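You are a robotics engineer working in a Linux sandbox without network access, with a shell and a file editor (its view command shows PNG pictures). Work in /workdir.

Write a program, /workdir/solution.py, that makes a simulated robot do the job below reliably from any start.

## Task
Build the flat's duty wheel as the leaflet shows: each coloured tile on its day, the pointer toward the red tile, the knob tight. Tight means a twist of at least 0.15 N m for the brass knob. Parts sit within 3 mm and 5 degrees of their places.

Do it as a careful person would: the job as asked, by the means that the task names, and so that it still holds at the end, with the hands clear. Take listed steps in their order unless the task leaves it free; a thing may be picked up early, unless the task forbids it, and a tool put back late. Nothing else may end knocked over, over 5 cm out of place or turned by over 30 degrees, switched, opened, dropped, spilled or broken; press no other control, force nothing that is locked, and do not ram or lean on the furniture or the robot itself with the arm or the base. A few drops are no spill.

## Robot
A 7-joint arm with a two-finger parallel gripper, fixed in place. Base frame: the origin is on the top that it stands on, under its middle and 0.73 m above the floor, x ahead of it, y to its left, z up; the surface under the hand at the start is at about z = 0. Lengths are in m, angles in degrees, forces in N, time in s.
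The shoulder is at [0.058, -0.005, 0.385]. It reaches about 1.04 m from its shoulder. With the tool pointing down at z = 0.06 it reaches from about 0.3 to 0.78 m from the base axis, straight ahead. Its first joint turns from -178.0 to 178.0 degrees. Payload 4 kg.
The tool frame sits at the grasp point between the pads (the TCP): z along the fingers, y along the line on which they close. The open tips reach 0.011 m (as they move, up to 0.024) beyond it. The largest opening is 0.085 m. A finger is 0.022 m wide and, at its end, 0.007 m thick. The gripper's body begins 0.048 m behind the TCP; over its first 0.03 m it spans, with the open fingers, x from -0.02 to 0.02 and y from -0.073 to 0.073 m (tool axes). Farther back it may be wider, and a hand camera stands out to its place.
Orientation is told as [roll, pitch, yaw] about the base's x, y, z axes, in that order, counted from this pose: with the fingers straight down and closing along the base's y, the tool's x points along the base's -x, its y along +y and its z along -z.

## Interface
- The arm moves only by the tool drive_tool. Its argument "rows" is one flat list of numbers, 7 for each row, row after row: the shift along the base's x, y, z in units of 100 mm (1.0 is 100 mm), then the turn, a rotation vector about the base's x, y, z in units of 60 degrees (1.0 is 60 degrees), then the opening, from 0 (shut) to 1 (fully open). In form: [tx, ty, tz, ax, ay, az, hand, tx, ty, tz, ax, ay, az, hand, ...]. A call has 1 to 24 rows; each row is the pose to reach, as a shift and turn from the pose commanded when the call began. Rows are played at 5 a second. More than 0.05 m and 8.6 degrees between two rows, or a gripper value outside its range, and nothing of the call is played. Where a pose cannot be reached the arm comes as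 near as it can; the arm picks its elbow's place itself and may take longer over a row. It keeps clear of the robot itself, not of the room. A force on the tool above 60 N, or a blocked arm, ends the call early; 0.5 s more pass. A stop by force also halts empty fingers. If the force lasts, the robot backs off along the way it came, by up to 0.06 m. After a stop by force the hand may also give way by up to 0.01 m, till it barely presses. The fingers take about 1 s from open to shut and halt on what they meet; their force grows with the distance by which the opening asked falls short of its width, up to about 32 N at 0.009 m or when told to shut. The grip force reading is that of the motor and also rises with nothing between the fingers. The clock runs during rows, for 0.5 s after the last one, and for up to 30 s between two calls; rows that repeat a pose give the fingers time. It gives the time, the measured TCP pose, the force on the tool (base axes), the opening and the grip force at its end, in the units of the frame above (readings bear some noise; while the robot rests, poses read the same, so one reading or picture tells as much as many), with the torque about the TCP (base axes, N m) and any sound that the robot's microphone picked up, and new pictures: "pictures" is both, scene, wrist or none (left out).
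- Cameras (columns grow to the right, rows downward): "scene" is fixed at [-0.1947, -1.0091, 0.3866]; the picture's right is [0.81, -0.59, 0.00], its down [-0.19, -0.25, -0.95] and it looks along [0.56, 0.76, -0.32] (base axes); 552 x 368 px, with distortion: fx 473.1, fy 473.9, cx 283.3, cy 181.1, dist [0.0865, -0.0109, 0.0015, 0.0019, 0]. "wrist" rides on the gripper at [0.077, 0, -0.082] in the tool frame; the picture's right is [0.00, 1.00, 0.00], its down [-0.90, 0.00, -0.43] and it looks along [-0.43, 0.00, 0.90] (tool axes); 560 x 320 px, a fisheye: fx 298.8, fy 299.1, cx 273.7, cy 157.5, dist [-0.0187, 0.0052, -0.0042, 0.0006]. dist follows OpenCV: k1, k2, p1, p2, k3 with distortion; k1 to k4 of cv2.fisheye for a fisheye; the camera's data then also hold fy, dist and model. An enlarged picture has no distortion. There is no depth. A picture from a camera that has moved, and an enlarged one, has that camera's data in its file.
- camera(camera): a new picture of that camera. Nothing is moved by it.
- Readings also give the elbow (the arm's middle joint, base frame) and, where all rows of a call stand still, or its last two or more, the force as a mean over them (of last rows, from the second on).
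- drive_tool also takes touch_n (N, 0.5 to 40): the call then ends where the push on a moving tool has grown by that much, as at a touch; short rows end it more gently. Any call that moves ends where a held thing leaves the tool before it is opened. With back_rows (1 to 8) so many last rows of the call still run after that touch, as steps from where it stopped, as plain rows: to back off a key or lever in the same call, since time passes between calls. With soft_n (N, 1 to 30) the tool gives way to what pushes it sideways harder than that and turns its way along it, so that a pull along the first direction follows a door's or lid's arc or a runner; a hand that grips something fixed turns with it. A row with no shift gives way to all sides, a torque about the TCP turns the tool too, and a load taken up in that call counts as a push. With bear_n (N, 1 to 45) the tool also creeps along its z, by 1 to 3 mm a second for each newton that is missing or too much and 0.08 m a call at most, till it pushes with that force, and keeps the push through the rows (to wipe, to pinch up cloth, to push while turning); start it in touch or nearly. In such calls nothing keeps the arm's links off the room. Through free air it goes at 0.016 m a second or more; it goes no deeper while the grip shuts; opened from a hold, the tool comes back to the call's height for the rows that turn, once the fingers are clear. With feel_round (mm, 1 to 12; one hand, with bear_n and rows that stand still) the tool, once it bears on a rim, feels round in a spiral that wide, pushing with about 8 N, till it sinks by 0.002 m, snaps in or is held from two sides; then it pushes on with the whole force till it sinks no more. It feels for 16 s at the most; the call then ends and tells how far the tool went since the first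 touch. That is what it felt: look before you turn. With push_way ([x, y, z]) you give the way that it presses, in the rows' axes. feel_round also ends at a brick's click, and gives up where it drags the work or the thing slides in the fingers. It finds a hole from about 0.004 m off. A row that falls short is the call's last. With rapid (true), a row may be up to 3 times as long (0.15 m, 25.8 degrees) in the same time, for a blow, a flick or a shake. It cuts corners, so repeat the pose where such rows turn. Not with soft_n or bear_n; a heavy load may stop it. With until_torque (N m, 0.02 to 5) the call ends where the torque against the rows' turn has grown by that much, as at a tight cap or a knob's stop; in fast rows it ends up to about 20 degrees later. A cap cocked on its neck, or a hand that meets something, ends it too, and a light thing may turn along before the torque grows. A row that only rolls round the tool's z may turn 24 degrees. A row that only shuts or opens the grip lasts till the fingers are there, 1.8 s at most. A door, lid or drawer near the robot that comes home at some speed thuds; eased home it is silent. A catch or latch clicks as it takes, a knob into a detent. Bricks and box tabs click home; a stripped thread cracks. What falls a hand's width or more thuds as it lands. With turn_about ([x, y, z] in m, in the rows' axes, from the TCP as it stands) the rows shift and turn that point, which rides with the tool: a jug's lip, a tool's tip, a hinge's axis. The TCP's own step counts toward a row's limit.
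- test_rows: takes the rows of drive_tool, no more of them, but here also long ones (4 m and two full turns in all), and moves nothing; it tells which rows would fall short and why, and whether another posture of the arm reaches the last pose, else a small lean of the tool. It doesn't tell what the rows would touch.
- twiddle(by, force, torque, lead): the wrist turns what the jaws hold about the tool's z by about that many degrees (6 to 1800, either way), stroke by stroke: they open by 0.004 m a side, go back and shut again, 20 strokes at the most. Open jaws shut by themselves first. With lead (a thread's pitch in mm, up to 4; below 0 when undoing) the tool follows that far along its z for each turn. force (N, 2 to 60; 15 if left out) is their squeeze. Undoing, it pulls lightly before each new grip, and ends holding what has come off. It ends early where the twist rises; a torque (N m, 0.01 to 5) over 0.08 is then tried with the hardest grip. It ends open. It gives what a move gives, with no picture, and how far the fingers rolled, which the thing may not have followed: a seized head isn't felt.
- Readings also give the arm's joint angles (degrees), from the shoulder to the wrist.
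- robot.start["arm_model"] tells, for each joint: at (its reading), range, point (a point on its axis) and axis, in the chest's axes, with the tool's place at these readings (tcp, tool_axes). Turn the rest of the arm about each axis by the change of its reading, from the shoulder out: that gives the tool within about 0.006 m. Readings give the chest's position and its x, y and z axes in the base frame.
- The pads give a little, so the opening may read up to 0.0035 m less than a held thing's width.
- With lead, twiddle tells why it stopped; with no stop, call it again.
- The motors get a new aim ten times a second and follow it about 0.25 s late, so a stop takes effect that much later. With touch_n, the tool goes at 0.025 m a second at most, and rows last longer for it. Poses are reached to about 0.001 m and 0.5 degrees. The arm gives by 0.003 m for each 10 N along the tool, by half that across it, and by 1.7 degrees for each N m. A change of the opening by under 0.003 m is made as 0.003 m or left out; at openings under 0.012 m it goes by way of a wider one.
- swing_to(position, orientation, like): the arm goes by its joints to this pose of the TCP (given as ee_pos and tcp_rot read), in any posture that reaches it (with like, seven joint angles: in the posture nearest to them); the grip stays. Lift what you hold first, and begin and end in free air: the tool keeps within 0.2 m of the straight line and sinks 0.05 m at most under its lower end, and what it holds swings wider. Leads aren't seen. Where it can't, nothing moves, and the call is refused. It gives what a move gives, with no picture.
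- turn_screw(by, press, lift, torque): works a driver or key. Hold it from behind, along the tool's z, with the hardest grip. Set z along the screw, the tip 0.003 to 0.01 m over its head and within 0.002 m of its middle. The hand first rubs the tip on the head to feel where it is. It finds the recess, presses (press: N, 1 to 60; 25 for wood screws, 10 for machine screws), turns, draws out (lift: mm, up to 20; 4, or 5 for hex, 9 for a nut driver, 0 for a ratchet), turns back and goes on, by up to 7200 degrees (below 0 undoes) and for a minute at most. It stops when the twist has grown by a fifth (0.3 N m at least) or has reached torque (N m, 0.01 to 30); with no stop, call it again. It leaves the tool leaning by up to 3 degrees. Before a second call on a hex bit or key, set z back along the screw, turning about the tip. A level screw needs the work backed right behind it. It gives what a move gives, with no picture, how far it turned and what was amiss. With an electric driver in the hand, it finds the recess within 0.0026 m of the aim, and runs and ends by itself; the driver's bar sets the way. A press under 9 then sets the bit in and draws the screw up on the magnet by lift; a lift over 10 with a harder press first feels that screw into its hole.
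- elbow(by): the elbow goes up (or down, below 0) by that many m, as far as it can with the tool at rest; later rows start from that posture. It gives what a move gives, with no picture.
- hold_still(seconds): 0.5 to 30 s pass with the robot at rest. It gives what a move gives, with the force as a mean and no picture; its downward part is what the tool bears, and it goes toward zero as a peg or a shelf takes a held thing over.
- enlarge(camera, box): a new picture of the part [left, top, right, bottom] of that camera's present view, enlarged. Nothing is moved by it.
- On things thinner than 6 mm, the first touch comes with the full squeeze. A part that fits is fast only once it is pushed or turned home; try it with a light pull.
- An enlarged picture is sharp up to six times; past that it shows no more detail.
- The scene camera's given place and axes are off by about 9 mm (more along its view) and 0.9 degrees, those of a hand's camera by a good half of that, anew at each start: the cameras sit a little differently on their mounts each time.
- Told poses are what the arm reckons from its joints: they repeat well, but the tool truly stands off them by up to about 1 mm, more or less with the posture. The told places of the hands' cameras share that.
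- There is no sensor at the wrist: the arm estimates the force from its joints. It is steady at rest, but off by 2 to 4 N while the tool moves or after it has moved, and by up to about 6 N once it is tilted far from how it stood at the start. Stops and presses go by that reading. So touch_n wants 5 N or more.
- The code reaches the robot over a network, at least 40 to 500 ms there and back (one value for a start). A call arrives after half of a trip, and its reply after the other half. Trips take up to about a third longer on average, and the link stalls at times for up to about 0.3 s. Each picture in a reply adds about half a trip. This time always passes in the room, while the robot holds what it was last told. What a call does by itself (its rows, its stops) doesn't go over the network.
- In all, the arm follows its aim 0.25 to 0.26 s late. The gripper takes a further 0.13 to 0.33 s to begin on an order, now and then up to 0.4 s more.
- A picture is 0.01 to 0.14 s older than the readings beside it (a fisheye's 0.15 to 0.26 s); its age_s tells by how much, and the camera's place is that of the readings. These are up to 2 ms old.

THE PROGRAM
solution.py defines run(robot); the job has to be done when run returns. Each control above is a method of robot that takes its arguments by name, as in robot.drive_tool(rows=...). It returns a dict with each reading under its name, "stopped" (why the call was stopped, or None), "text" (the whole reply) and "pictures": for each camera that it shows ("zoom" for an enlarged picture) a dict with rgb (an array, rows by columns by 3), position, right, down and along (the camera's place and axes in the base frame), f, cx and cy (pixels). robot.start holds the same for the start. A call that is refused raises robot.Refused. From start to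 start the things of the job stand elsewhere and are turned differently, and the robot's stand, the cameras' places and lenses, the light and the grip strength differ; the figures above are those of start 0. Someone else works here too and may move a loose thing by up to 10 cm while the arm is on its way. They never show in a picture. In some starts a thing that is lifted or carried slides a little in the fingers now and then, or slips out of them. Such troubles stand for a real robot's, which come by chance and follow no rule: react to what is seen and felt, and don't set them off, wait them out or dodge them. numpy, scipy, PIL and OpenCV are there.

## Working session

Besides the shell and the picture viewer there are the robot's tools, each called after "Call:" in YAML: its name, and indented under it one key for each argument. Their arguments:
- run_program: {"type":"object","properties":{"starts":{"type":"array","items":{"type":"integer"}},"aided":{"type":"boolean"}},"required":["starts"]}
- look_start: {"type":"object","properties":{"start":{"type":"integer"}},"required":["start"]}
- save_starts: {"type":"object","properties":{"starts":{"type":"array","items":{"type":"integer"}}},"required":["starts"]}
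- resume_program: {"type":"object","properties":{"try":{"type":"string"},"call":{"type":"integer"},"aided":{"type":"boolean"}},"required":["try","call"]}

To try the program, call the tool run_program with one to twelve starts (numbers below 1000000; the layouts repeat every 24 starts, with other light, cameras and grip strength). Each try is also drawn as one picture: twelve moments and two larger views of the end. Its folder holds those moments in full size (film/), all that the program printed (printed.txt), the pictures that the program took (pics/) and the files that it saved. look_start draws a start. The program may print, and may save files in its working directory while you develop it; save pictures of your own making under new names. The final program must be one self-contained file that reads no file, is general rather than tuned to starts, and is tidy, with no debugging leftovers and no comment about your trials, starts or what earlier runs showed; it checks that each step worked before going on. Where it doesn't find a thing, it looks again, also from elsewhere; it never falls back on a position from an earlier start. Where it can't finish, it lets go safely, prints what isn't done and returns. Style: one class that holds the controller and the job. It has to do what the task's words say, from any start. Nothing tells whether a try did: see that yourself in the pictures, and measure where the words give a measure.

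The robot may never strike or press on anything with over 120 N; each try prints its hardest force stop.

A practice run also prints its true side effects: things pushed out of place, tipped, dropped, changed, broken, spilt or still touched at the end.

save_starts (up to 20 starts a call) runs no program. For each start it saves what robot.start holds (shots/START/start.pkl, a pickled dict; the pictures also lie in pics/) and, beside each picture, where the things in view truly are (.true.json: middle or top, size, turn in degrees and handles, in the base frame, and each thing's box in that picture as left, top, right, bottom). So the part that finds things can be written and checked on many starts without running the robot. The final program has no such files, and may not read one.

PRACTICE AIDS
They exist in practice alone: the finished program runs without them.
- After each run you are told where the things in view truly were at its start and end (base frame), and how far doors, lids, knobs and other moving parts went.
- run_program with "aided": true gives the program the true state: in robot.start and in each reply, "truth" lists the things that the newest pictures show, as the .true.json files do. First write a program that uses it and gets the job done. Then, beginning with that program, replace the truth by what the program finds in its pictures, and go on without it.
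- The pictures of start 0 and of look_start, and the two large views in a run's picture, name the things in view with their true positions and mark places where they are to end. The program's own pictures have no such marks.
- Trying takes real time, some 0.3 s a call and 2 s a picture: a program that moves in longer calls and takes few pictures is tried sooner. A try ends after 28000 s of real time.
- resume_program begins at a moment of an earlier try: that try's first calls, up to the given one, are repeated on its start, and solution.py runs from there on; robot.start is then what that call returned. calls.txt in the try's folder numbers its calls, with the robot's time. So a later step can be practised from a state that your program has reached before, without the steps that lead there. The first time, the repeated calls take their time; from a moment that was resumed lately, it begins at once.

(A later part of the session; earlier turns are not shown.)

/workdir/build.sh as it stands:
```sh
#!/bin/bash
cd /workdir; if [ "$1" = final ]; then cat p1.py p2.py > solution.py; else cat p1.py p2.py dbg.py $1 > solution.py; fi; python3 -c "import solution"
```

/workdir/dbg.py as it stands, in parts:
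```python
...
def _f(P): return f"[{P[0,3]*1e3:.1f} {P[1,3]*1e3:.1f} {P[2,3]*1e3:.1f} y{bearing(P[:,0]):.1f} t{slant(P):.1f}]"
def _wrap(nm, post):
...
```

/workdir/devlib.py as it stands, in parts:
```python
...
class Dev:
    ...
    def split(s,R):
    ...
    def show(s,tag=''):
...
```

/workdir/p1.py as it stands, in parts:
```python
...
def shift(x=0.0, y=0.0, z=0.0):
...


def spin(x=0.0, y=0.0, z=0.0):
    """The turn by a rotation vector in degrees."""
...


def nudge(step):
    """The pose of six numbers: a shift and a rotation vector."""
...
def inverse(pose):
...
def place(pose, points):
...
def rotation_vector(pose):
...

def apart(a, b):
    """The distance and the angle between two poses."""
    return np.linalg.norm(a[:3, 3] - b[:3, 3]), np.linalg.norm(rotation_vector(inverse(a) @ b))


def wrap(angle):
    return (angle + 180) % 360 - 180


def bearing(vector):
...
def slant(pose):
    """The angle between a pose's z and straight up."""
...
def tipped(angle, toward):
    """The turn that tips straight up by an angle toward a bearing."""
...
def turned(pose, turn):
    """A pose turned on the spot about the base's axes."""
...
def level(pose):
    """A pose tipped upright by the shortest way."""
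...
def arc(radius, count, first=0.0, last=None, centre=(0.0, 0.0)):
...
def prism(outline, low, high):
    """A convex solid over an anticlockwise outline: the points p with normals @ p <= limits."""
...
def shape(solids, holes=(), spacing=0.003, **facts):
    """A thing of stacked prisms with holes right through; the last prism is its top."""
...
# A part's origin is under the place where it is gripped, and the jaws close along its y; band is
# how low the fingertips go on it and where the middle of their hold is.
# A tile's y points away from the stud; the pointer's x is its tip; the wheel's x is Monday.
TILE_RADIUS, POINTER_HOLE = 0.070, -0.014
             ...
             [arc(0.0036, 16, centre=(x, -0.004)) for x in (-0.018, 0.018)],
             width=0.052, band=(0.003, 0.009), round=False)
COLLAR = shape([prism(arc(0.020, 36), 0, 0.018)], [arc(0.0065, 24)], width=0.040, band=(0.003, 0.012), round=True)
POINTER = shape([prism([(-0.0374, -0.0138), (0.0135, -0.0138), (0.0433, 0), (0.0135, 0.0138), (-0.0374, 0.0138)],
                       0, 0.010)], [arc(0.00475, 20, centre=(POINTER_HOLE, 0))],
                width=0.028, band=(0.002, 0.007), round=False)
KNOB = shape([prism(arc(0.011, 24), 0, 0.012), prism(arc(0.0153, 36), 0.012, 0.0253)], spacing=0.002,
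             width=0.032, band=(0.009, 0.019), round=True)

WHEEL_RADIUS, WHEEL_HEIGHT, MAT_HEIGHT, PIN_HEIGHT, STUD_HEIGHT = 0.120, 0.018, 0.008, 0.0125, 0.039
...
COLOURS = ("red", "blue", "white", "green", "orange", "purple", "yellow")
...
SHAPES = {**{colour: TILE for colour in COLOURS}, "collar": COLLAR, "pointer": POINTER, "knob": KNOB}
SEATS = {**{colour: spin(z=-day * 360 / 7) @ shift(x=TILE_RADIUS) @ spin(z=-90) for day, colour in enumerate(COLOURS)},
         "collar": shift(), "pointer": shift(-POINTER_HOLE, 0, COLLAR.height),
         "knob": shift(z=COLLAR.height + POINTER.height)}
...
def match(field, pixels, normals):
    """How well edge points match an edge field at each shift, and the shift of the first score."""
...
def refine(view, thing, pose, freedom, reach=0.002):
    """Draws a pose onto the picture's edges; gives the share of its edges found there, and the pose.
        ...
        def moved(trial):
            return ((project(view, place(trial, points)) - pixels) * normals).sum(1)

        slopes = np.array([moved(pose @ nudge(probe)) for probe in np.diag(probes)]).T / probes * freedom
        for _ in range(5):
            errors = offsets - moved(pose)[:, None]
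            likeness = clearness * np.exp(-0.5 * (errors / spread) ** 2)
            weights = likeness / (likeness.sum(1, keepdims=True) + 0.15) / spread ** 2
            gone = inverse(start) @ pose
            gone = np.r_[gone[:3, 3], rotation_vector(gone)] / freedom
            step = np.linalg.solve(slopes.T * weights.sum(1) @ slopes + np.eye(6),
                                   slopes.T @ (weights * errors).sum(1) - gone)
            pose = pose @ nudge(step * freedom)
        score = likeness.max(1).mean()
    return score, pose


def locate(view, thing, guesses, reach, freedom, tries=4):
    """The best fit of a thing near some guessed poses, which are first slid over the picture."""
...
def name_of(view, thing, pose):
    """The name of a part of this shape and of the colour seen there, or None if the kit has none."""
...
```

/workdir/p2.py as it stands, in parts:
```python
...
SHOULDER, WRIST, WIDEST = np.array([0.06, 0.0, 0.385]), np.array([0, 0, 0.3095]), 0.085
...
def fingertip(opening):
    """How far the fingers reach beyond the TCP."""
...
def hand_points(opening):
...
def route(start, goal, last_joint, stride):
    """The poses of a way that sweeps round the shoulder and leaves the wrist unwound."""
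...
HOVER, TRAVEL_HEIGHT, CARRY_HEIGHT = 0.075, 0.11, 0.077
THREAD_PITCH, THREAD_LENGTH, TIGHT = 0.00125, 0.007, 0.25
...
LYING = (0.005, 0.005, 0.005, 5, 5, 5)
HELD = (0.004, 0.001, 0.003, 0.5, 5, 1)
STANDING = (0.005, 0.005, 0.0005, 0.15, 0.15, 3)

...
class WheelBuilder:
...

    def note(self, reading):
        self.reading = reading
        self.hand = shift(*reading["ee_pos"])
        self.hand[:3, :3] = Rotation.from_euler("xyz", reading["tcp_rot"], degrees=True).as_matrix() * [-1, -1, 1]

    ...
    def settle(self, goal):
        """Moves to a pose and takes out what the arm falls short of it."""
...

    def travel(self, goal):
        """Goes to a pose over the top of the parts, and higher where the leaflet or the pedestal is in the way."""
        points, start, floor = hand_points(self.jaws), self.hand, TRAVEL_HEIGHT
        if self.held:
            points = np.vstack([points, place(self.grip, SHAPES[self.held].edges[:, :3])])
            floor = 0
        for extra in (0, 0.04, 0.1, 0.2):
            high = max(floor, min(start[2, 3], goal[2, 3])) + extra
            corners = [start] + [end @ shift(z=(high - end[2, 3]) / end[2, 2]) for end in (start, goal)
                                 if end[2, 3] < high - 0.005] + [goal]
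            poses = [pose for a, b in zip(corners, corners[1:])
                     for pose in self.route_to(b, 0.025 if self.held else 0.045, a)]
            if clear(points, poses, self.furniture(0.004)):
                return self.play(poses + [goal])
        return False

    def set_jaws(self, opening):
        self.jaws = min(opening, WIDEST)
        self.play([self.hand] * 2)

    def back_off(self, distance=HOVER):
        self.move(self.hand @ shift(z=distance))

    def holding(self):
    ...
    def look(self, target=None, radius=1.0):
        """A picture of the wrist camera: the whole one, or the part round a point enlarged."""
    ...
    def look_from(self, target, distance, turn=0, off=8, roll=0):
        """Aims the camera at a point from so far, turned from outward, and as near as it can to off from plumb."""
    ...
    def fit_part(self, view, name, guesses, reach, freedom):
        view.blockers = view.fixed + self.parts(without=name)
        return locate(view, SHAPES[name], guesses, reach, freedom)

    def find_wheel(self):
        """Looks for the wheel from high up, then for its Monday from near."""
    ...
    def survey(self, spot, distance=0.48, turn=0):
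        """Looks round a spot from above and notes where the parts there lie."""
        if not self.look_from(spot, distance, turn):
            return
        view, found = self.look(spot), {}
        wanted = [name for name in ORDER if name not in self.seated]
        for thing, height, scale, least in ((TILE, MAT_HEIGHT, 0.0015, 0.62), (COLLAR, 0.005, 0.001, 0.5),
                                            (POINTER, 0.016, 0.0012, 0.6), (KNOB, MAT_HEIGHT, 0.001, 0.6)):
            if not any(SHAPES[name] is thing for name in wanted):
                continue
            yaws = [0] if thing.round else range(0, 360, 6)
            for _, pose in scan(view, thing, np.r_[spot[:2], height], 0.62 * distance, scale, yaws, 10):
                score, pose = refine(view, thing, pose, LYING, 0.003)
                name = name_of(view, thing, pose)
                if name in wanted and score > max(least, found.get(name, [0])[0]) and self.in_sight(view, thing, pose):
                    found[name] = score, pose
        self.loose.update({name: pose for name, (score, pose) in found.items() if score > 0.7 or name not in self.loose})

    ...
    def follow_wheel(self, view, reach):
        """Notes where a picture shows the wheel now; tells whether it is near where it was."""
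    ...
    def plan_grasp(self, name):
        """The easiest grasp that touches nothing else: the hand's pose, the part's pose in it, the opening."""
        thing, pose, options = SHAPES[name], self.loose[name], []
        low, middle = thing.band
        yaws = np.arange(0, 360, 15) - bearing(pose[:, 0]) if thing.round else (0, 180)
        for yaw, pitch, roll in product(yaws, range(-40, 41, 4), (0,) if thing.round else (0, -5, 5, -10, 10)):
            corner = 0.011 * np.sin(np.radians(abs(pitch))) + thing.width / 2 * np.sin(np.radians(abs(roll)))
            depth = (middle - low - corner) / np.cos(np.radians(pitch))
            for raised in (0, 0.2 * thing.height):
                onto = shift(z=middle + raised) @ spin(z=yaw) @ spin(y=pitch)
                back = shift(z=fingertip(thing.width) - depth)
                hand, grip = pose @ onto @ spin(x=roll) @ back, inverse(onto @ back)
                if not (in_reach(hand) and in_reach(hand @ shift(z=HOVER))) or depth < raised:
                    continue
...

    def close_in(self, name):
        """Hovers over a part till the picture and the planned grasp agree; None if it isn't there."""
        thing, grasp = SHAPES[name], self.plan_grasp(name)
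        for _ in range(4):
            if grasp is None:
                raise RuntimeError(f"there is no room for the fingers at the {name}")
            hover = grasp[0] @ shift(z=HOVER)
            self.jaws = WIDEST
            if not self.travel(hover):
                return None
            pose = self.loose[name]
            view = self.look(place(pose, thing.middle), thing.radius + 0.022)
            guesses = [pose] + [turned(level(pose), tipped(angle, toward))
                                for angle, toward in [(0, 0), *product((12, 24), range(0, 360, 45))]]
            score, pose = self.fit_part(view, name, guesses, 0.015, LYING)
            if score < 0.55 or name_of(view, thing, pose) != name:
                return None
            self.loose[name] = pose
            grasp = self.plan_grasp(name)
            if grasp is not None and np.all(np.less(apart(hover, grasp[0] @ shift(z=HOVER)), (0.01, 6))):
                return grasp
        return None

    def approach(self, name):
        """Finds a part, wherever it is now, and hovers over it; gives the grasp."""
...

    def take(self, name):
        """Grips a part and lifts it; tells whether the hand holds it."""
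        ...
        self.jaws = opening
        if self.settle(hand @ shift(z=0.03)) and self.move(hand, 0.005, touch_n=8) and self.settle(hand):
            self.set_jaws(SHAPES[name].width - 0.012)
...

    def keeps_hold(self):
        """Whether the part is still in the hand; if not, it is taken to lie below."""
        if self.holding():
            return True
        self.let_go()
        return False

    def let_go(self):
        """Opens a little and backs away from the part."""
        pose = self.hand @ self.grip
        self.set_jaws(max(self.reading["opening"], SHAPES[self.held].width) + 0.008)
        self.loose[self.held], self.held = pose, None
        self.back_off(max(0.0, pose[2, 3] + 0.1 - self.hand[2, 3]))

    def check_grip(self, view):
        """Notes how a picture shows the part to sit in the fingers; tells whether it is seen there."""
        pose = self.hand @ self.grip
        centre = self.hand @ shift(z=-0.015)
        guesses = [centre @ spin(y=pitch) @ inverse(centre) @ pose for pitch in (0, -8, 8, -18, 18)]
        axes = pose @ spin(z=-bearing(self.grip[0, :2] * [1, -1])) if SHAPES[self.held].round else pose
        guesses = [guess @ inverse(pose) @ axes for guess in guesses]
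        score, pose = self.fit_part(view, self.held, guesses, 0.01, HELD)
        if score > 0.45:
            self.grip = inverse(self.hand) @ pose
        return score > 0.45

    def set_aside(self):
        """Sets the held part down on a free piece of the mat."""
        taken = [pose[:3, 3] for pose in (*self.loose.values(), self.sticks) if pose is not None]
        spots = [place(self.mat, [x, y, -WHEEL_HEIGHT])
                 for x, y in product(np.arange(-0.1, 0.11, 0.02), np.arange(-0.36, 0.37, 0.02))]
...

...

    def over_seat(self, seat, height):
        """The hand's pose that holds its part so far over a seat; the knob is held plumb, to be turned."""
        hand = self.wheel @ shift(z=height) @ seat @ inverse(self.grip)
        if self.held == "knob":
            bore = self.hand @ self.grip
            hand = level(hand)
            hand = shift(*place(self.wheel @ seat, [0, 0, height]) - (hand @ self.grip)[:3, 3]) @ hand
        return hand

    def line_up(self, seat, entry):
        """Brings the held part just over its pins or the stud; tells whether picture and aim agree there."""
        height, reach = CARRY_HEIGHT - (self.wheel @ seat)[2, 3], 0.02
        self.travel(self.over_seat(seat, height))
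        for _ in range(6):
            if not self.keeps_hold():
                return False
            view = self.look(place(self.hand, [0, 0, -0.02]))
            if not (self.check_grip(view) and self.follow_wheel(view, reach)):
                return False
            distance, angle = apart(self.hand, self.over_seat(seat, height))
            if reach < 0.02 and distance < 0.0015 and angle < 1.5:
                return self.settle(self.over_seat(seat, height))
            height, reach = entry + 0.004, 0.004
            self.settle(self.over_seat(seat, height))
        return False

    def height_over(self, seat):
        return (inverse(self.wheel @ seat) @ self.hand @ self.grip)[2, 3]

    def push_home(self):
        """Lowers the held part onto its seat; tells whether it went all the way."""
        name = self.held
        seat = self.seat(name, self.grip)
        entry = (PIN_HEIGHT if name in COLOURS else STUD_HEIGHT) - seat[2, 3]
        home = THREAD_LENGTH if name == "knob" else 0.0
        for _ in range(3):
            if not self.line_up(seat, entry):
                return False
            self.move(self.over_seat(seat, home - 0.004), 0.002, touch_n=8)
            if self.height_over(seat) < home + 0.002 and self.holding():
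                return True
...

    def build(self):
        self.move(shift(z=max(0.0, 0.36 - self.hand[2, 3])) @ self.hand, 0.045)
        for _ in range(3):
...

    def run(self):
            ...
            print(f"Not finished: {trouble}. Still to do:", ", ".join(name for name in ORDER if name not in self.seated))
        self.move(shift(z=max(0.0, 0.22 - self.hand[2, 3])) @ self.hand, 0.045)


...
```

```bash
cd /workdir
python3 - <<'E'
s=open('p1.py').read()
s=s.replace("""# how low the fingertips go on it and where the middle of their hold is.
""","""# how low the fingertips go on it and where the middle of their hold is; doubt is the least tilt
# that one picture of it tells for sure.
""")
s=s.replace("width=0.052, band=(0.003, 0.009), round=False)","width=0.052, band=(0.003, 0.009), doubt=2.5, round=False)")
s=s.replace("COLLAR = shape([prism(arc(0.020, 36), 0, 0.018)], [arc(0.0065, 24)], width=0.040, band=(0.003, 0.012), round=True)","COLLAR = shape([prism(arc(0.020, 36), 0, 0.018)], [arc(0.0065, 24)],\n               width=0.040, band=(0.003, 0.012), doubt=2.5, round=True)")
s=s.replace("width=0.028, band=(0.002, 0.007), round=False)","width=0.028, band=(0.002, 0.007), doubt=6.5, round=False)")
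s=s.replace("width=0.032, band=(0.009, 0.019), round=True)","width=0.032, band=(0.009, 0.019), doubt=5, round=True)")
open('p1.py','w').write(s)

s=open('p2.py').read()
def rep(a,b,c=1):
    global s
    assert s.count(a)>=1,a
    s=s.replace(a,b)
def between(a,b,new):
    global s
    i=s.index(a); j=s.index(b,i); s=s[:i]+new+s[j:]
rep("""HELD = (0.004, 0.001, 0.003, 0.5, 5, 1)
""","""HELD = (0.004, 0.001, 0.003, 2, 5, 1)
UNTILTED = (0.004, 0.004, 0.002, 0.1, 0.1, 3)
SEATED = (0.0005, 0.0005, 0.003, 0.3, 0.3, 3)
""")
between("    def note(self","    def travel(",'''    def note(self, reading, aim=None):
        """Takes in a reading. The arm lands a little off each time, so its aim is only drawn toward it."""
        self.reading = reading
        self.hand = shift(*reading["ee_pos"])
        self.hand[:3, :3] = Rotation.from_euler("xyz", reading["tcp_rot"], degrees=True).as_matrix() * [-1, -1, 1]
        self.aim = self.hand if aim is None else aim @ nudge(0.3 * numbers(inverse(aim) @ self.hand))

    def route_to(self, goal, stride, start=None):
        return route(self.aim if start is None else start, goal, self.reading["joint angles"][6], stride)

    def play(self, poses, **options):
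        """Drives through poses; tells whether the hand got to the last one unhindered."""
        for first in range(0, len(poses), 22):
            batch = poses[first:first + 22]
            rows = [[*(pose - self.aim)[:3, 3] / 0.1, *rotation_vector(pose @ inverse(self.aim)) / 60,
                     self.jaws / WIDEST] for pose in batch]
            self.note(self.robot.drive_tool(rows=np.ravel(rows).tolist(), **options), batch[-1])
            if self.reading["stopped"] or not close(self.hand, batch[-1], 0.008, 4):
                self.note(self.reading)
                return False
        return True

    def move(self, goal, stride=0.02, **options):
        return self.play(self.route_to(goal, stride) + [goal], **options)

''')
rep("points, start, floor = hand_points(self.jaws), self.hand, TRAVEL_HEIGHT","points, start, floor = hand_points(self.jaws), self.aim, TRAVEL_HEIGHT")
rep("self.route_to(b, 0.025 if self.held else 0.045, a)","self.route_to(b, 0.025 if self.held else 0.044, a)")
rep("        self.play([self.hand] * 2)","        self.play([self.aim] * 2)")
rep("self.move(self.hand @ shift(z=distance))","self.move(self.aim @ shift(z=distance))")
rep("""        return locate(view, SHAPES[name], guesses, reach, freedom)
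""","""        return locate(view, SHAPES[name], guesses, reach, freedom)
""")
rep("found[name] = score, pose\n","found[name] = score, level(pose)\n")
between("    def close_in(","    def approach(",'''    def close_in(self, name):
        """Hovers over a part till the picture and the planned grasp agree; None if it isn't there."""
        thing, grasp = SHAPES[name], self.plan_grasp(name)
        for _ in range(4):
            pose, self.jaws = self.loose[name], WIDEST
            middle = place(pose, thing.middle)
            if not (self.travel(grasp[0] @ shift(z=HOVER)) if grasp else self.look_from(middle, 0.22, off=25)):
                return None
            view = self.look(middle, thing.radius + 0.022)
            guesses = [pose] + [turned(level(pose), tipped(angle, toward))
                                for angle, toward in [(0, 0), *product((12, 24), range(0, 360, 45))]]
            score, pose = self.fit_part(view, name, guesses, 0.015, LYING)
            if score < 0.55 or name_of(view, thing, pose) != name:
                return None
            self.loose[name] = refine(view, thing, level(pose), UNTILTED)[1] if slant(pose) < thing.doubt else pose
            grasp = self.plan_grasp(name)
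            if grasp is None:
                raise RuntimeError(f"there is no room for the fingers at the {name}")
            if close(self.aim, grasp[0] @ shift(z=HOVER), 0.01, 6):
                return grasp
        return None

''')
rep("hand, grip = pose @ onto @ spin(x=roll) @ back, inverse(onto @ back)","grip = inverse(onto @ spin(x=roll) @ shift(z=fingertip(thing.width) - depth))\n                hand = pose @ inverse(grip)")
rep("                back = shift(z=fingertip(thing.width) - depth)\n","")
rep("if self.settle(hand @ shift(z=0.03)) and self.move(hand, 0.005, touch_n=8) and self.settle(hand):","if self.move(hand @ shift(z=0.03), 0.012) and self.move(hand, 0.005, touch_n=8):")
between("    def keeps_hold(","    def set_aside(",'''    def keeps_hold(self):
        """Whether the part is still in the hand; if not, it is taken to lie below."""
        if self.holding():
            return True
        name = self.held
        self.let_go()
        self.loose[name] = shift(z=MAT_HEIGHT - self.loose[name][2, 3]) @ level(self.loose[name])
        return False

    def let_go(self):
        """Opens a little and backs away from the part."""
        pose = self.hand @ self.grip
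        self.set_jaws(max(self.reading["opening"], SHAPES[self.held].width) + 0.008)
        self.loose[self.held], self.held = pose, None
        self.back_off()

    def check_grip(self, view):
        """Notes how a picture shows the part to sit in the fingers; tells whether it is seen there."""
        thing, known = SHAPES[self.held], self.hand @ self.grip
        pivot = self.hand @ shift(z=-0.015)
        guesses = [pivot @ spin(y=pitch) @ inverse(pivot) @ known for pitch in (0, -8, 8, -18, 18)]
        score, pose = self.fit_part(view, self.held, guesses, 0.01, HELD)
        if score < 0.45:
            return False
        if slant(inverse(known) @ pose) < thing.doubt:
            pose = refine(view, thing, shift(*(pose - known)[:3, 3]) @ known, UNTILTED)[1]
        self.grip = inverse(self.hand) @ pose
        return True

''')
rep("yaws = np.arange(0, 360, 15) - bearing(pose[:, 0]) if thing.round else (0, 180)","yaws = np.arange(0, 360, 15) - bearing(pose[:, 0]) if thing.round else (0, 180)")
rep("grip = inverse(onto @ spin(x=roll) @ shift(z=fingertip(thing.width) - depth))\n                hand = pose @ inverse(grip)",
    "grip = inverse(onto @ spin(x=roll) @ shift(z=fingertip(thing.width) - depth))\n                hand = pose @ inverse(grip)\n                grip = grip @ spin(z=yaw if thing.round else 0)")
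between("    def over_seat(","    def build(",'''    def over_seat(self, seat, height):
        """The hand's pose that holds its part so far over a seat; the knob is held plumb, to be turned."""
        goal = self.wheel @ shift(z=height) @ seat
        hand = goal @ inverse(self.grip)
        if self.held == "knob":
            hand = shift(*(goal - level(hand) @ self.grip)[:3, 3]) @ level(hand)
        return hand

    def height_over(self, seat):
        return (inverse(self.wheel @ seat) @ self.hand @ self.grip)[2, 3]

    def line_up(self, seat, entry):
        """Brings the held part just over its pins or the stud; tells whether picture and aim agree there."""
        height, reach = CARRY_HEIGHT - (self.wheel @ seat)[2, 3], 0.02
        self.travel(self.over_seat(seat, height))
        for _ in range(6):
            if not self.keeps_hold():
                return False
            view = self.look(place(self.hand, [0, 0, -0.02]))
            if not (self.check_grip(view) and self.follow_wheel(view, reach)):
                return False
            if reach < 0.02 and close(self.aim, self.over_seat(seat, height), 0.0015, 1.5):
                return True
            if reach == 0.02 and not close(self.aim, self.over_seat(seat, height), 0.004, 4):
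                self.move(self.over_seat(seat, height), 0.012)
                continue
            height, reach = entry + 0.004, 0.005
            self.move(self.over_seat(seat, height), 0.012)
        return False

    def wiggle(self, radius):
        """Bears lightly on what the part has caught on, and feels round for the way in."""
        centre = shift(z=-0.0015) @ self.aim
        spiral = arc(radius, 20, 0, 1000) * np.linspace(0.3, 1, 20)[:, None]
        self.play([shift(*step) @ centre for step in spiral] + [centre] * 2)

    def push_home(self):
        """Lowers the held part onto its seat; tells whether it went all the way."""
        seat = self.seat(self.held, self.grip)
        entry = (PIN_HEIGHT if self.held in COLOURS else STUD_HEIGHT) - seat[2, 3]
        home = THREAD_LENGTH if self.held == "knob" else 0.0
        for _ in range(3):
            if not self.line_up(seat, entry):
                return False
            self.move(self.over_seat(seat, entry + 0.003))
            for radius in (0, 0.0013, 0.002, 0.0013):
                if radius:
                    self.wiggle(radius)
                self.move(self.over_seat(seat, home - 0.004), 0.002, touch_n=8)
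                if not self.keeps_hold():
                    return False
                if self.height_over(seat) < home + 0.002:
                    return True
            self.move(self.over_seat(seat, entry + 0.004), 0.005)
        return False

    def seen_on_seat(self, view, name, lifts=(0.0,)):
        """How a picture shows a part to stand off its seat; None if it is not on it."""
        seat = self.wheel @ SEATS[name]
        score, pose = max((self.fit_part(view, name, [shift(z=lift) @ seat], 0.002, SEATED) for lift in lifts),
                          key=lambda fit: fit[0])
        off = inverse(seat) @ pose
        return off if score > 0.5 and np.linalg.norm(off[:2, 3]) < 0.0028 else None

    def sits_right(self, name):
        """Whether a new picture shows a part down on its seat and turned as it should be."""
        view = self.look(place(self.wheel @ SEATS[name], SHAPES[name].middle))
        self.follow_wheel(view, 0.008)
        off = self.seen_on_seat(view, name)
        return off is not None and abs(off[2, 3]) < 0.0025 and (SHAPES[name].round or abs(bearing(off[:, 0])) < 3)

    def tighten(self):
        """Screws the knob down till the twist has risen; tells whether it did."""
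        for _ in range(6):
            self.note(self.robot.twiddle(by=720, force=15, torque=TIGHT, lead=1000 * THREAD_PITCH))
            self.jaws = self.reading["opening"]
            if "torque" in (self.reading["stopped"] or ""):
                return True
        return False

    def fit(self, name):
        """Puts one part on the wheel."""
        for _ in range(8):
            if not self.take(name):
                continue
            if name == "knob" and slant(self.grip) > 3:
                self.set_aside()
                continue
            if not self.push_home():
                if self.held:
                    self.set_aside()
                    self.find_wheel()
                continue
            if name == "knob":
                self.tighten()
            self.let_go()
            if self.sits_right(name):
                del self.loose[name]
                self.seated.append(name)
                return
        raise RuntimeError(f"the {name} would not go on")

''')
rep("self.move(shift(z=max(0.0, 0.36 - self.hand[2, 3])) @ self.hand, 0.045)","self.move(shift(z=max(0.0, 0.36 - self.aim[2, 3])) @ self.aim, 0.04)")
rep("self.move(shift(z=max(0.0, 0.22 - self.hand[2, 3])) @ self.hand, 0.045)","self.move(shift(z=max(0.0, 0.22 - self.aim[2, 3])) @ self.aim, 0.04)")
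open('p2.py','w').write(s)
s=open('p1.py').read()
rep('''def apart(a, b):''','''def numbers(pose):
    return np.r_[pose[:3, 3], rotation_vector(pose)]


def apart(a, b):''')
rep('''def wrap(angle):''','''def close(a, b, distance, angle):
    return bool(np.all(np.less(apart(a, b), (distance, angle))))


def wrap(angle):''')
rep('''            gone = inverse(start) @ pose
            gone = np.r_[gone[:3, 3], rotation_vector(gone)] / freedom
''','''            gone = numbers(inverse(start) @ pose) / freedom
''')
open('p1.py','w').write(s)
E
cat >> dbg.py <<'E'
_wrap('check_grip', lambda s, r, *a: print('  grip', r, _f(s.grip)))
_wrap('wiggle', lambda s, r, *a: print('!! wiggle', s.held, a))
E
cat > summ.py <<'E'
import sys,glob,re
for run in sys.argv[1:]:
  for d in sorted(glob.glob(f'runs/{run}_*'),key=lambda d:int(d.split('start')[1])):
    t=open(d+'/printed.txt').read().split('\n')
    print('==',d,[l for l in t if l.startswith(('END','Not fin','Traceback'))], 'h:',' '.join(l.split()[-1] for l in t if 'height_over' in l))
    ev=[f"{i+1}:"+l[3:40].replace("['","").replace("']","").replace(' False','') for i,l in enumerate(t) if l.startswith('!!')]
    ev+=[f"{i+1}:STOP "+l.split('STOP')[1][:60] for i,l in enumerate(t) if 'STOP' in l and 'as was asked' not in l]
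    if ev: print('   ',' | '.join(ev)[:700])
    p=[l for l in t if re.match(r'  #\d+ pointer',l) and 'seat' in l]
    tw=[re.search(r"rolled': ([-\d.]+)",l).group(1) for l in t if l.startswith('  twiddle')]
    print('    ptr',p[-1].split('seat')[1] if p else '', 'tw',tw)
E
./build.sh
```

```text
(no output)
```

Call:
run_program:
  starts: [9,20,4]
  aided: true

```text
start 9: the program ran to its end; ended at 858 s after 503 calls; force stops 0; side effects: none; picture: runs/012_start9/film.png
truly, at the start (base frame, m): red duty tile middle [0.681, -0.077, 0.016], turned -79.0 degrees; blue duty tile middle [0.243, 0.195, 0.016], turned 148.0 degrees; white duty tile middle [0.653, -0.254, 0.016], turned 151.0 degrees; green duty tile middle [0.426, 0.206, 0.016], turned -134.0 degrees; orange duty tile middle [0.291, 0.322, 0.016], turned 37.0 degrees; purple duty tile middle [0.573, -0.17, 0.016], turned -54.0 degrees; yellow duty tile middle [0.327, 0.137, 0.016], turned -149.0 degrees; wooden collar middle [0.368, -0.181, 0.017], turned 3.0 degrees; black pointer middle [0.592, -0.316, 0.023], turned -135.0 degrees; brass knob middle [0.141, 0.12, 0.021], turned -45.0 degrees
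truly, at the end (base frame, m): red duty tile middle [0.382, 0.017, 0.033], turned 93.0 degrees; blue duty tile middle [0.406, 0.073, 0.033], turned 42.0 degrees; white duty tile middle [0.465, 0.089, 0.033], turned -10.0 degrees; green duty tile middle [0.514, 0.054, 0.033], turned -62.0 degrees; orange duty tile middle [0.516, -0.007, 0.033], turned -112.0 degrees; purple duty tile middle [0.471, -0.047, 0.033], turned -164.0 degrees; yellow duty tile middle [0.411, -0.036, 0.033], turned 144.0 degrees; wooden collar middle [0.452, 0.021, 0.035], turned 106.0 degrees; black pointer middle [0.436, 0.02, 0.049], turned 93.0 degrees; brass knob middle [0.452, 0.021, 0.067], turned 76.0 degrees; duty wheel base middle [0.439, 0.02, 0.036], turned 92.0 degrees; grey craft mat middle [0.438, -0.021, 0.009], turned -45.0 degrees; duty wheel leaflet middle [0.682, 0.225, 0.133], turned -39.0 degrees
.0]', 0.048)
    t836 play n5  [449.8 18.8 125.1 y15.2 t0.0] err 0.4 0.2 F[-0.8, -0.8, -1.2] o0.0852 j7 23.8 
  #167 knob 0.48 [449.5 24.1 12.2 y6.4 t27.8] hsv [33.08  0.67  0.09]  seat [1.3 -3.6 -41.4 y-176.2 t27.8]
    t837 play n5  [450.9 19.1 267.2 y2.6 t17.4] err 0.2 0.2 F[-2.0, 0.0, -0.9] o0.0852 j7 9.6 
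  #168 survey {'knob': '[446.8 23.6 17.9 y0.1 t0.0]'}
  plan knob ('[450.0 22.7 52.6 y-15.0 t12.0]', -18, '[4.0 -0.0 -34.7 y0.0 t12.0]', 0.048)
    t840 play n6  [464.9 18.4 125.8 y-15.0 t12.1] err 0.4 0.1 F[-1.3, 0.6, -1.1] o0.0852 j7 2.6 
  #169 knob 0.35 [449.0 38.7 15.9 y-0.6 t23.0] hsv [29.52  0.52  0.48]  seat [1.2 -18.2 -37.7 y176.8 t23.0]
    t842 play n6  [448.3 23.8 273.1 y3.5 t17.3] err 0.9 0.2 F[-0.5, -1.1, -0.6] o0.0852 j7 9.2 
  #170 survey {'knob': '[447.8 23.7 14.7 y0.8 t0.0]'}
  plan knob None
    t844 play n4  [465.6 24.4 143.5 y3.3 t0.6] err 0.9 0.3 F[-1.1, -0.6, -0.5] o0.0852 j7 13.8 
  #171 knob 0.00 [448.2 21.7 14.7 y0.8 t12.0] hsv [31.73  0.88  0.18]  seat [2.6 -1.3 -38.9 y178.2 t12.0]
    t846 play n4  [448.7 24.1 270.7 y3.6 t17.5] err 0.9 0.1 F[-1.0, -1.4, -1.2] o0.0852 j7 9.4 
  #172 survey {'knob': '[446.6 24.2 15.7 y-1.4 t0.0]'}
  plan knob None
    t848 play n4  [465.0 25.4 144.5 y3.6 t0.7] err 0.6 0.3 F[-0.9, 0.6, -0.7] o0.0852 j7 14.8 
  #173 knob 0.00 [449.3 22.2 15.7 y-1.4 t12.0] hsv [27.01  0.87  0.24]  seat [1.6 -1.7 -37.8 y176.0 t12.0]
    t849 play n4  [446.3 24.9 271.2 y3.6 t17.5] err 1.1 0.1 F[-0.6, -1.7, -0.2] o0.0852 j7 10.1 
  #174 survey {'knob': '[448.2 21.5 22.3 y-0.9 t0.0]'}
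  plan knob ('[448.2 21.5 55.3 y-0.0 t0.0]', -3, '[0.0 0.0 -33.0 y-0.0 t0.0]', 0.048)
    t852 play n5  [448.5 21.5 130.3 y0.1 t0.1] err 0.3 0.2 F[-0.9, 0.4, -1.1] o0.0852 j7 13.7 
  #175 knob 0.23 [457.4 29.1 20.1 y-1.1 t24.9] hsv [23.31  0.73  0.11]  seat [-6.9 -8.2 -33.5 y176.2 t24.9]
    t853 play n5  [448.3 21.8 277.8 y3.6 t17.6] err 0.7 0.4 F[-0.6, -1.7, -1.1] o0.0852 j7 9.2 
  #176 survey {'knob': '[445.6 24.0 16.9 y-1.0 t0.0]'}
  plan knob ('[451.3 22.4 52.2 y-15.0 t20.0]', -18, '[6.5 0.0 -35.2 y0.0 t20.0]', 0.048)
    t856 play n7  [476.2 15.7 122.7 y-15.3 t20.0] err 0.1 0.3 F[-1.8, -0.3, -1.3] o0.0852 j7 2.6 
  #177 knob 0.65 [450.6 21.4 13.5 y-3.9 t23.2] hsv [32.69  0.66  0.06]  seat [0.3 -0.9 -40.1 y173.5 t23.2]
  plan knob None
Not finished: there is no room for the fingers at the knob. Still to do: knob
    t858 play n4  [476.5 16.1 220.1 y-15.3 t19.8] err 0.5 0.3 F[-2.0, 0.4, -2.3] o0.0852 j7 -0.6 
END t 858.1 seated 9

start 20: the program ran to its end; ended at 479 s after 275 calls; force stops 0; side effects: none; picture: runs/012_start20/film.png
truly, at the start (base frame, m): red duty tile middle [0.396, -0.466, 0.016], turned 29.0 degrees; blue duty tile middle [0.29, 0.15, 0.014], turned 8.0 degrees; white duty tile middle [0.268, -0.704, 0.014], turned 68.0 degrees; green duty tile middle [0.446, -0.077, 0.016], turned 86.0 degrees; orange duty tile middle [0.437, 0.131, 0.016], turned 22.0 degrees; purple duty tile middle [0.285, -0.475, 0.016], turned -99.0 degrees; yellow duty tile middle [0.335, -0.082, 0.016], turned 122.0 degrees; wooden collar middle [0.092, -0.157, 0.009], turned -66.0 degrees; black pointer middle [0.195, -0.592, 0.023], turned -180.0 degrees; brass knob middle [0.185, 0.035, 0.021], turned -90.0 degrees; duty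 wheel base middle [0.309, -0.275, 0.037], turned -90.0 degrees; grey craft mat middle [0.295, -0.275, 0.009], turned -90.0 degrees
truly, at the end (base frame, m): red duty tile middle [0.365, -0.275, 0.034], turned -90.0 degrees; blue duty tile middle [0.338, -0.329, 0.034], turned -141.0 degrees; white duty tile middle [0.28, -0.343, 0.034], turned 167.0 degrees; green duty tile middle [0.232, -0.306, 0.034], turned 116.0 degrees; orange duty tile middle [0.232, -0.245, 0.034], turned 65.0 degrees; purple duty tile middle [0.279, -0.207, 0.034], turned 13.0 degrees; yellow duty tile middle [0.338, -0.221, 0.034], turned 141.0 degrees; wooden collar middle [0.295, -0.276, 0.035], turned -22.0 degrees; black pointer middle [0.311, -0.275, 0.049], turned -90.0 degrees; brass knob middle [0.196, 0.049, 0.023], turned -110.0 degrees
, -3.0, -0.3] o0.085 j7 -10.3 
  #80 survey {}
    t429 play n5  [178.5 -650.6 381.9 y-79.9 t17.4] err 0.5 0.2 F[-2.2, -2.8, -0.7] o0.085 j7 -7.3 
  #81 survey {}
    t431 play n7  [405.9 -654.0 381.7 y-62.0 t23.6] err 0.3 0.2 F[-1.7, -3.7, -1.2] o0.085 j7 -7.5 
  #82 survey {}
    t436 play n18  [144.6 -108.0 369.8 y60.1 t35.6] err 0.6 0.3 F[0.9, -1.1, -1.9] o0.085 j7 125.6 
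  #83 survey {'knob': '[192.1 47.6 14.8 y0.3 t0.0]'}
  plan knob ('[197.9 49.1 50.2 y15.0 t20.0]', -5, '[6.5 0.0 -35.2 y0.0 t20.0]', 0.048)
    t440 play n13  [222.7 55.9 120.3 y14.9 t20.1] err 0.4 0.3 F[-2.5, -1.4, 1.0] o0.085 j7 -27.3 
  #84 knob 0.42 [185.4 58.1 4.1 y3.9 t29.8] hsv [31.27  0.87  0.26]  
    t444 play n12  [272.1 -59.4 378.2 y69.3 t29.5] err 0.8 0.1 F[1.1, -1.8, -1.8] o0.085 j7 97.2 
  #85 survey {'knob': '[192.1 53.1 3.0 y0.2 t0.0]'}
  plan knob ('[197.8 54.6 38.3 y15.0 t20.0]', -7, '[6.5 -0.0 -35.2 y-0.0 t20.0]', 0.048)
    t448 play n12  [222.8 60.8 108.8 y15.0 t20.0] err 0.5 0.0 F[-0.6, -1.5, -1.0] o0.085 j7 -26.0 
  #86 knob 0.52 [183.6 56.9 2.7 y4.7 t30.4] hsv [31.3   0.87  0.26]  
    t452 play n13  [413.6 164.9 383.0 y92.5 t17.4] err 0.7 0.1 F[-1.8, -2.6, -2.5] o0.085 j7 61.4 
  #87 survey {'knob': '[193.0 54.6 2.2 y0.0 t0.0]'}
  plan knob ('[198.7 56.1 37.5 y15.0 t20.0]', -7, '[6.5 -0.0 -35.2 y-0.0 t20.0]', 0.048)
    t456 play n13  [223.6 62.5 107.8 y15.0 t19.9] err 0.3 0.1 F[-1.9, -2.6, 0.3] o0.085 j7 -26.8 
  #88 knob 0.50 [183.4 56.5 1.7 y4.2 t28.8] hsv [32.3   0.88  0.25]  
    t460 play n13  [103.9 -250.5 382.2 y-5.7 t23.6] err 0.4 0.2 F[-1.1, -1.9, -0.9] o0.085 j7 114.1 
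  #89 survey {}
    t462 play n6  [282.4 -266.6 382.4 y16.9 t17.4] err 0.6 0.1 F[-1.7, -2.6, -0.5] o0.085 j7 84.8 
  #90 survey {}
    t465 play n9  [504.9 -107.9 382.0 y54.0 t17.5] err 0.4 0.2 F[-2.4, -1.1, -1.0] o0.085 j7 66.0 
  #91 survey {}
    t469 play n15  [61.7 -428.4 382.8 y-21.9 t17.6] err 0.9 0.3 F[-0.5, -2.4, -1.3] o0.085 j7 80.0 
  #92 survey {}
    t473 play n14  [510.7 -414.3 382.2 y25.7 t17.5] err 0.1 0.1 F[-0.2, -0.9, -1.2] o0.085 j7 66.1 
  #93 survey {}
    t475 play n7  [312.1 -542.0 382.0 y3.0 t17.3] err 1.1 0.4 F[1.3, -1.7, -1.6] o0.085 j7 67.7 
  #94 survey {}
    t478 play n5  [192.9 -635.1 381.9 y-9.6 t17.7] err 0.3 0.3 F[1.8, -1.0, -1.0] o0.085 j7 69.0 
  #95 survey {}
  #95 survey {}
Not finished: the knob was not found. Still to do: knob
    t479 play n2  [192.9 -635.1 381.8 y-9.6 t17.6] err 0.3 0.1 F[1.8, -1.1, -1.0] o0.085 j7 69.0 
END t 479.1 seated 9

start 4: the program ran to its end; ended at 871 s after 375 calls; force stops 0; side effects: none; picture: runs/012_start4/film.png
truly, at the start (base frame, m): red duty tile middle [0.38, -0.475, 0.016], turned -82.0 degrees; blue duty tile middle [0.302, 0.155, 0.014], turned 168.0 degrees; white duty tile middle [0.362, -0.664, 0.016], turned -176.0 degrees; green duty tile middle [0.4, -0.081, 0.016], turned -153.0 degrees; orange duty tile middle [0.475, 0.062, 0.014], turned -19.0 degrees; purple duty tile middle [0.285, -0.475, 0.016], turned -99.0 degrees; yellow duty tile middle [0.285, -0.075, 0.016], turned -87.0 degrees; wooden collar middle [0.12, -0.251, 0.014], turned -59.0 degrees; black pointer middle [0.195, -0.592, 0.023], turned -180.0 degrees; brass knob middle [0.185, 0.035, 0.021], turned -90.0 degrees; duty wheel leaflet middle [0.597, -0.247, 0.133], turned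 -93.0 degrees; duty wheel base middle [0.309, -0.275, 0.037], turned -90.0 degrees; grey craft mat middle [0.295, -0.275, 0.009], turned -90.0 degrees
truly, at the end (base frame, m): red duty tile middle [0.442, -0.185, 0.033], turned -137.0 degrees; blue duty tile middle [0.385, -0.204, 0.033], turned 172.0 degrees; white duty tile middle [0.334, -0.17, 0.033], turned 120.0 degrees; green duty tile middle [0.33, -0.11, 0.033], turned 69.0 degrees; orange duty tile middle [0.374, -0.068, 0.033], turned 17.0 degrees; purple duty tile middle [0.434, -0.077, 0.033], turned -34.0 degrees; yellow duty tile middle [0.464, -0.129, 0.033], turned -85.0 degrees; wooden collar middle [0.395, -0.135, 0.035], turned -63.0 degrees; black pointer middle [0.406, -0.147, 0.049], turned -135.0 degrees; brass knob middle [0.395, -0.135, 0.067], turned 147.0 degrees; duty wheel base middle [0.404, -0.145, 0.036], turned -137.0 degrees; duty wheel leaflet middle [0.602, -0.248, 0.133], turned -94.0 degrees; grey craft mat middle [0.295, -0.275, 0.009], turned -90.0 degrees
34 play n5  [332.3 -313.1 122.3 y-49.7 t0.2] err 29.0 0.9 F[1.3, 1.3, 0.4] o0.0403 j7 112.7 STOP None
set_aside [] None t834
    t837 play n9  [464.7 -164.9 400.1 y-21.8 t17.7] err 0.8 0.4 F[1.7, 0.9, 0.0] o0.0847 j7 122.6 
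    t840 play n8  [344.9 -328.7 221.3 y-48.7 t11.6] err 0.6 0.2 F[1.7, 1.1, 2.1] o0.0847 j7 111.5 
  #98 wheel 0.76 [337.3 -320.1 25.1 y-65.7 t0.2]
find_wheel [] None t840
  plan knob ('[335.3 -317.9 84.0 y-45.0 t0.6]', 4, '[0.0 0.0 -33.0 y0.0 t0.0]', 0.048)
    t844 play n3  [334.2 -318.2 158.6 y-45.1 t0.6] err 0.5 0.1 F[1.4, 1.6, 1.3] o0.0847 j7 119.5 
  #99 knob 0.83 [337.4 -321.0 55.7 y-50.0 t1.8] hsv [38.19  0.77  0.42]  seat [0.9 -0.2 2.7 y15.7 t1.8]
  plan knob ('[338.0 -321.3 88.6 y-45.0 t0.0]', 4, '[0.0 0.0 -33.0 y-0.0 t0.0]', 0.048)
    t846 play n5  [337.7 -321.2 118.7 y-45.1 t0.3] err 0.3 0.3 F[0.9, 1.4, 0.8] o0.0479 j7 118.8 
    t848 play n8 {'touch_n': 8} [337.7 -321.7 88.9 y-45.1 t0.1] err 0.6 0.2 F[0.2, 1.9, 1.1] o0.0479 j7 117.3 
    t850 play n2  [338.8 -320.9 89.2 y-45.0 t0.1] err 1.2 0.1 F[2.4, 3.1, 1.6] o0.0315 j7 117.4 
    t851 play n3  [337.2 -321.6 109.8 y-45.1 t0.1] err 0.9 0.2 F[0.2, 1.0, -9.7] o0.0315 j7 118.1 
take ['knob'] True t851
    t852 play n2  [336.9 -320.3 109.8 y-45.6 t0.1] err 0.5 0.2 F[1.4, 1.6, -8.5] o0.0315 j7 117.4 
  #100 knob 0.64 [335.8 -319.7 74.0 y-46.0 t1.6] hsv [35.12  0.84  0.23] inhand [-1.2 -0.3 -35.8 y-0.4 t1.7] was [0.0 0.0 -33.0 y-0.0 t0.0] seat [-1.0 -1.1 20.9 y19.7 t1.6]
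  grip True [-0.6 -0.6 -35.6 y-3.8 t0.1]
  #100 wheel 0.36 [322.0 -304.3 27.3 y-66.3 t0.6]
!! line_up [] False t852
!! push_home [] False t852
    t856 play n10  [395.8 -136.3 112.3 y-26.1 t0.1] err 0.6 0.2 F[1.1, 2.1, -8.0] o0.0315 j7 101.4 
    t858 play n6  [398.2 -137.0 76.9 y-26.1 t0.6] err 19.1 0.5 F[-5.7, 0.8, 37.0] o0.0315 j7 99.3 STOP None
    t860 play n2  [398.3 -136.9 77.0 y-26.1 t0.7] err 0.2 0.1 F[0.8, 1.1, 0.8] o0.0399 j7 99.2 
    t862 play n5  [395.9 -135.8 133.0 y-26.1 t0.4] err 19.0 0.4 F[0.8, 3.0, 0.6] o0.0399 j7 101.8 STOP None
set_aside [] None t862
    t864 play n9  [346.1 -331.0 400.5 y-49.4 t17.4] err 0.6 0.5 F[1.0, 1.8, 0.1] o0.0851 j7 119.4 
    t867 play n8  [406.6 -142.4 221.1 y-22.3 t11.5] err 0.9 0.1 F[1.2, 0.4, 1.5] o0.0851 j7 103.7 
  #102 wheel 0.79 [394.0 -135.5 24.8 y4.7 t0.2]
find_wheel [] None t867
Not finished: the knob would not go on. Still to do: knob
    t871 play n2  [406.7 -142.6 221.2 y-22.3 t11.5] err 0.4 0.1 F[1.0, 0.4, 1.4] o0.0851 j7 103.8 
END t 870.8 seated 9
```

```bash
cd /workdir
python3 summ.py 012; for s in 9 4; do f=runs/012_start$s/printed.txt; n=$(grep -n '^tighten' $f | head -1 | cut -d: -f1); sed -n "$((n+1)),$((n+5))p" $f | cut -c1-170; done; f=runs/012_start20/printed.txt; n=$(grep -n "^fit \['pointer" $f | cut -d: -f1); sed -n "$((n+1)),$((n+22))p" $f | cut -c1-170
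```

```text
== runs/012_start4 ['Not finished: the knob would not go on. Still to do: knob', 'END t 870.8 seated 9'] h: -0.6 0.3 0.3 -0.5 0.0 -0.2 0.4 -0.8 10.5 0.8 15.6 15.5 15.2 15.4 15.6 15.7 15.3 15.2 15.3 15.3 13.9 13.8 7.5
    289:wiggle pointer (0.0013,) | 344:wiggle knob (0.0013,) | 348:wiggle knob (0.002,) | 352:wiggle knob (0.0013,) | 373:wiggle knob (0.0013,) | 377:wiggle knob (0.002,) | 381:wiggle knob (0.0013,) | 398:wiggle knob (0.0013,) | 402:wiggle knob (0.002,) | 406:wiggle knob (0.0013,) | 410:push_home [] t440 | 455:sits_right knob t671 | 469:line_up [] t696 | 470:push_home [] t696 | 493:line_up [] t723 | 494:push_home [] t723 | 544:line_up [] t791 | 545:push_home [] t791 | 571:line_up [] t824 | 572:push_home [] t824 | 595:line_up [] t852 | 596:push_home [] t852 | 472:STOP  None | 474:STOP  None | 496:STOP  None | 498:STOP  None | 547:STOP  None | 549:STOP  None | 574:STOP  None | 576:STOP  None | 598
    ptr  [-0.6 -0.4 0.9 y-0.2 t0.5] tw ['720.0', '720.0', '720.0', '10.0']
== runs/012_start9 ['Not finished: there is no room for the fingers at the knob. Still to do: knob', 'END t 858.1 seated 9'] h: -1.0 -0.2 0.6 -0.8 0.0 0.3 -0.2 0.0 -0.1 0.3 0.5 25.1 -1.2 11.0 0.7 7.1
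    229:sits_right yellow t219 | 256:sits_right yellow t237 | 283:sits_right yellow t256 | 310:sits_right yellow t274 | 364:wiggle collar (0.0013,) | 399:wiggle pointer (0.0013,) | 458:line_up [] t397 | 459:push_home [] t397 | 504:sits_right knob t622 | 518:line_up [] t645 | 519:push_home [] t645 | 545:line_up [] t676 | 546:push_home [] t676 | 521:STOP  None | 523:STOP  None | 548:STOP  None | 550:STOP  None
    ptr  [-0.7 0.0 1.7 y0.1 t0.4] tw ['720.0', '720.0', '720.0', '2.0']
== runs/012_start20 ['Not finished: the knob was not found. Still to do: knob', 'END t 479.1 seated 9'] h: -0.6 -0.4 0.8 -0.0 -0.0 0.6 0.8 -0.7 11.4 1.0
    232:line_up [] t274 | 233:push_home [] t274 | 324:wiggle pointer (0.0013,) | 344:take knob t382 | 229:STOP  stopped in row 15: the held thing left the tool; the comman | 341:STOP  stopped in row 8: the held thing left the tool; the command
    ptr  [-0.6 0.0 0.3 y-0.1 t0.3] tw []
    t621 play n2  [439.3 -21.2 90.6 y164.4 t0.6] err 0.0 0.0 F[-0.1, -0.8, -0.7] o0.0552 j7 -133.0 
    t622 play n5  [437.9 -20.3 165.9 y164.4 t0.6] err 1.2 0.0 F[-0.9, -1.0, -1.6] o0.0552 j7 -143.7 
  #82 wheel 0.75 [436.9 -21.4 25.0 y45.5 t0.3]
  #82 knob 0.64 [435.1 -20.0 57.8 y45.3 t0.1] hsv [31.35  0.86  0.27]  seat [-0.3 2.3 3.5 y-0.2 t0.1]
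!! sits_right ['knob'] False t622
    t669 play n2  [310.4 -305.1 89.1 y119.1 t0.7] err 0.1 0.0 F[-0.1, 1.9, 0.5] o0.0553 j7 -130.9 
    t671 play n5  [310.8 -305.7 164.1 y119.1 t0.7] err 0.2 0.0 F[0.3, 2.9, -0.2] o0.0553 j7 -139.8 
  #70 wheel 0.65 [309.6 -305.6 25.0 y-0.1 t0.1]
  #70 knob 0.73 [308.6 -303.3 58.2 y0.5 t0.1] hsv [34.35  0.87  0.23]  seat [-1.1 2.3 5.1 y0.6 t0.1]
!! sits_right ['knob'] False t671
  plan knob ('[193.5 37.2 45.9 y15.0 t24.0]', -1, '[7.7 -0.0 -35.3 y0.0 t24.0]', 0.048)
    t371 play n12  [222.6 45.2 114.3 y15.3 t23.9] err 0.4 0.3 F[-1.9, -1.3, -0.2] o0.085 j7 -29.0 
  #64 knob 0.79 [184.3 36.0 9.3 y0.7 t2.5] hsv [33.56  0.87  0.23]  
  plan knob ('[192.5 38.2 45.1 y15.0 t24.1]', -1, '[7.7 0.0 -35.3 y0.0 t24.0]', 0.048)
    t373 play n5  [203.6 41.6 72.6 y15.2 t23.9] err 0.7 0.3 F[-1.4, -0.9, -0.2] o0.0484 j7 -33.5 
    t375 play n7 {'touch_n': 8} [192.6 37.7 45.2 y15.0 t24.1] err 0.5 0.1 F[-2.0, -3.2, 0.8] o0.0484 j7 -35.8 
    t377 play n2  [192.5 37.6 45.3 y15.0 t24.2] err 0.5 0.1 F[-1.9, -3.2, 1.6] o0.0308 j7 -35.8 
    t379 play n8  [221.3 46.1 112.6 y15.0 t24.1] err 0.3 0.1 F[-1.9, -1.9, -2.3] o0.0203 j7 -30.5 STOP stopped in row 8: the held thing left the tool; the commanded pose 
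    t380 play n2  [221.3 46.1 112.5 y15.0 t24.1] err 0.1 0.0 F[-1.9, -1.9, -2.4] o0.0406 j7 -30.5 
    t382 play n5  [251.0 54.6 181.0 y15.0 t24.1] err 0.5 0.0 F[-1.9, -2.5, -0.7] o0.0406 j7 -22.5 
!! take ['knob'] False t382
  plan knob ('[218.7 45.3 43.1 y15.0 t16.0]', -1, '[5.2 0.0 -35.0 y0.0 t16.0]', 0.048)
    t384 play n3  [238.6 51.1 115.4 y15.0 t16.1] err 0.5 0.1 F[-1.0, -2.4, 0.5] o0.085 j7 -40.2 
  #65 knob 0.37 [192.7 44.8 0.3 y13.1 t24.8] hsv [35.95  0.85  0.31]  
    t386 play n5  [303.0 70.6 245.7 y16.0 t3.6] err 0.2 0.2 F[-2.5, -3.0, -1.8] o0.085 j7 -19.9 
  #66 survey {'knob': '[193.2 50.3 7.6 y-0.1 t0.0]'}
  plan knob ('[199.0 51.8 43.0 y15.0 t20.0]', -5, '[6.5 -0.0 -35.2 y-0.0 t20.0]', 0.048)
    t388 play n5  [223.4 58.1 113.0 y14.9 t20.1] err 0.7 0.3 F[0.3, -1.6, 1.2] o0.085 j7 -40.6 
  #67 knob 0.51 [183.7 57.3 2.7 y4.8 t30.2] hsv [35.16  0.85  0.31]  
    t390 play n5  [279.8 83.9 245.1 y20.8 t3.4] err 0.2 0.2 F[-0.3, -1.6, -1.8] o0.085 j7 -18.9 
  #68 survey {}
    t392 play n6  [325.6 -44.8 358.5 y-9.8 t0.5] err 0.3 0.1 F[-1.6, -0.4, -1.9] o0.085 j7 1.5 
```

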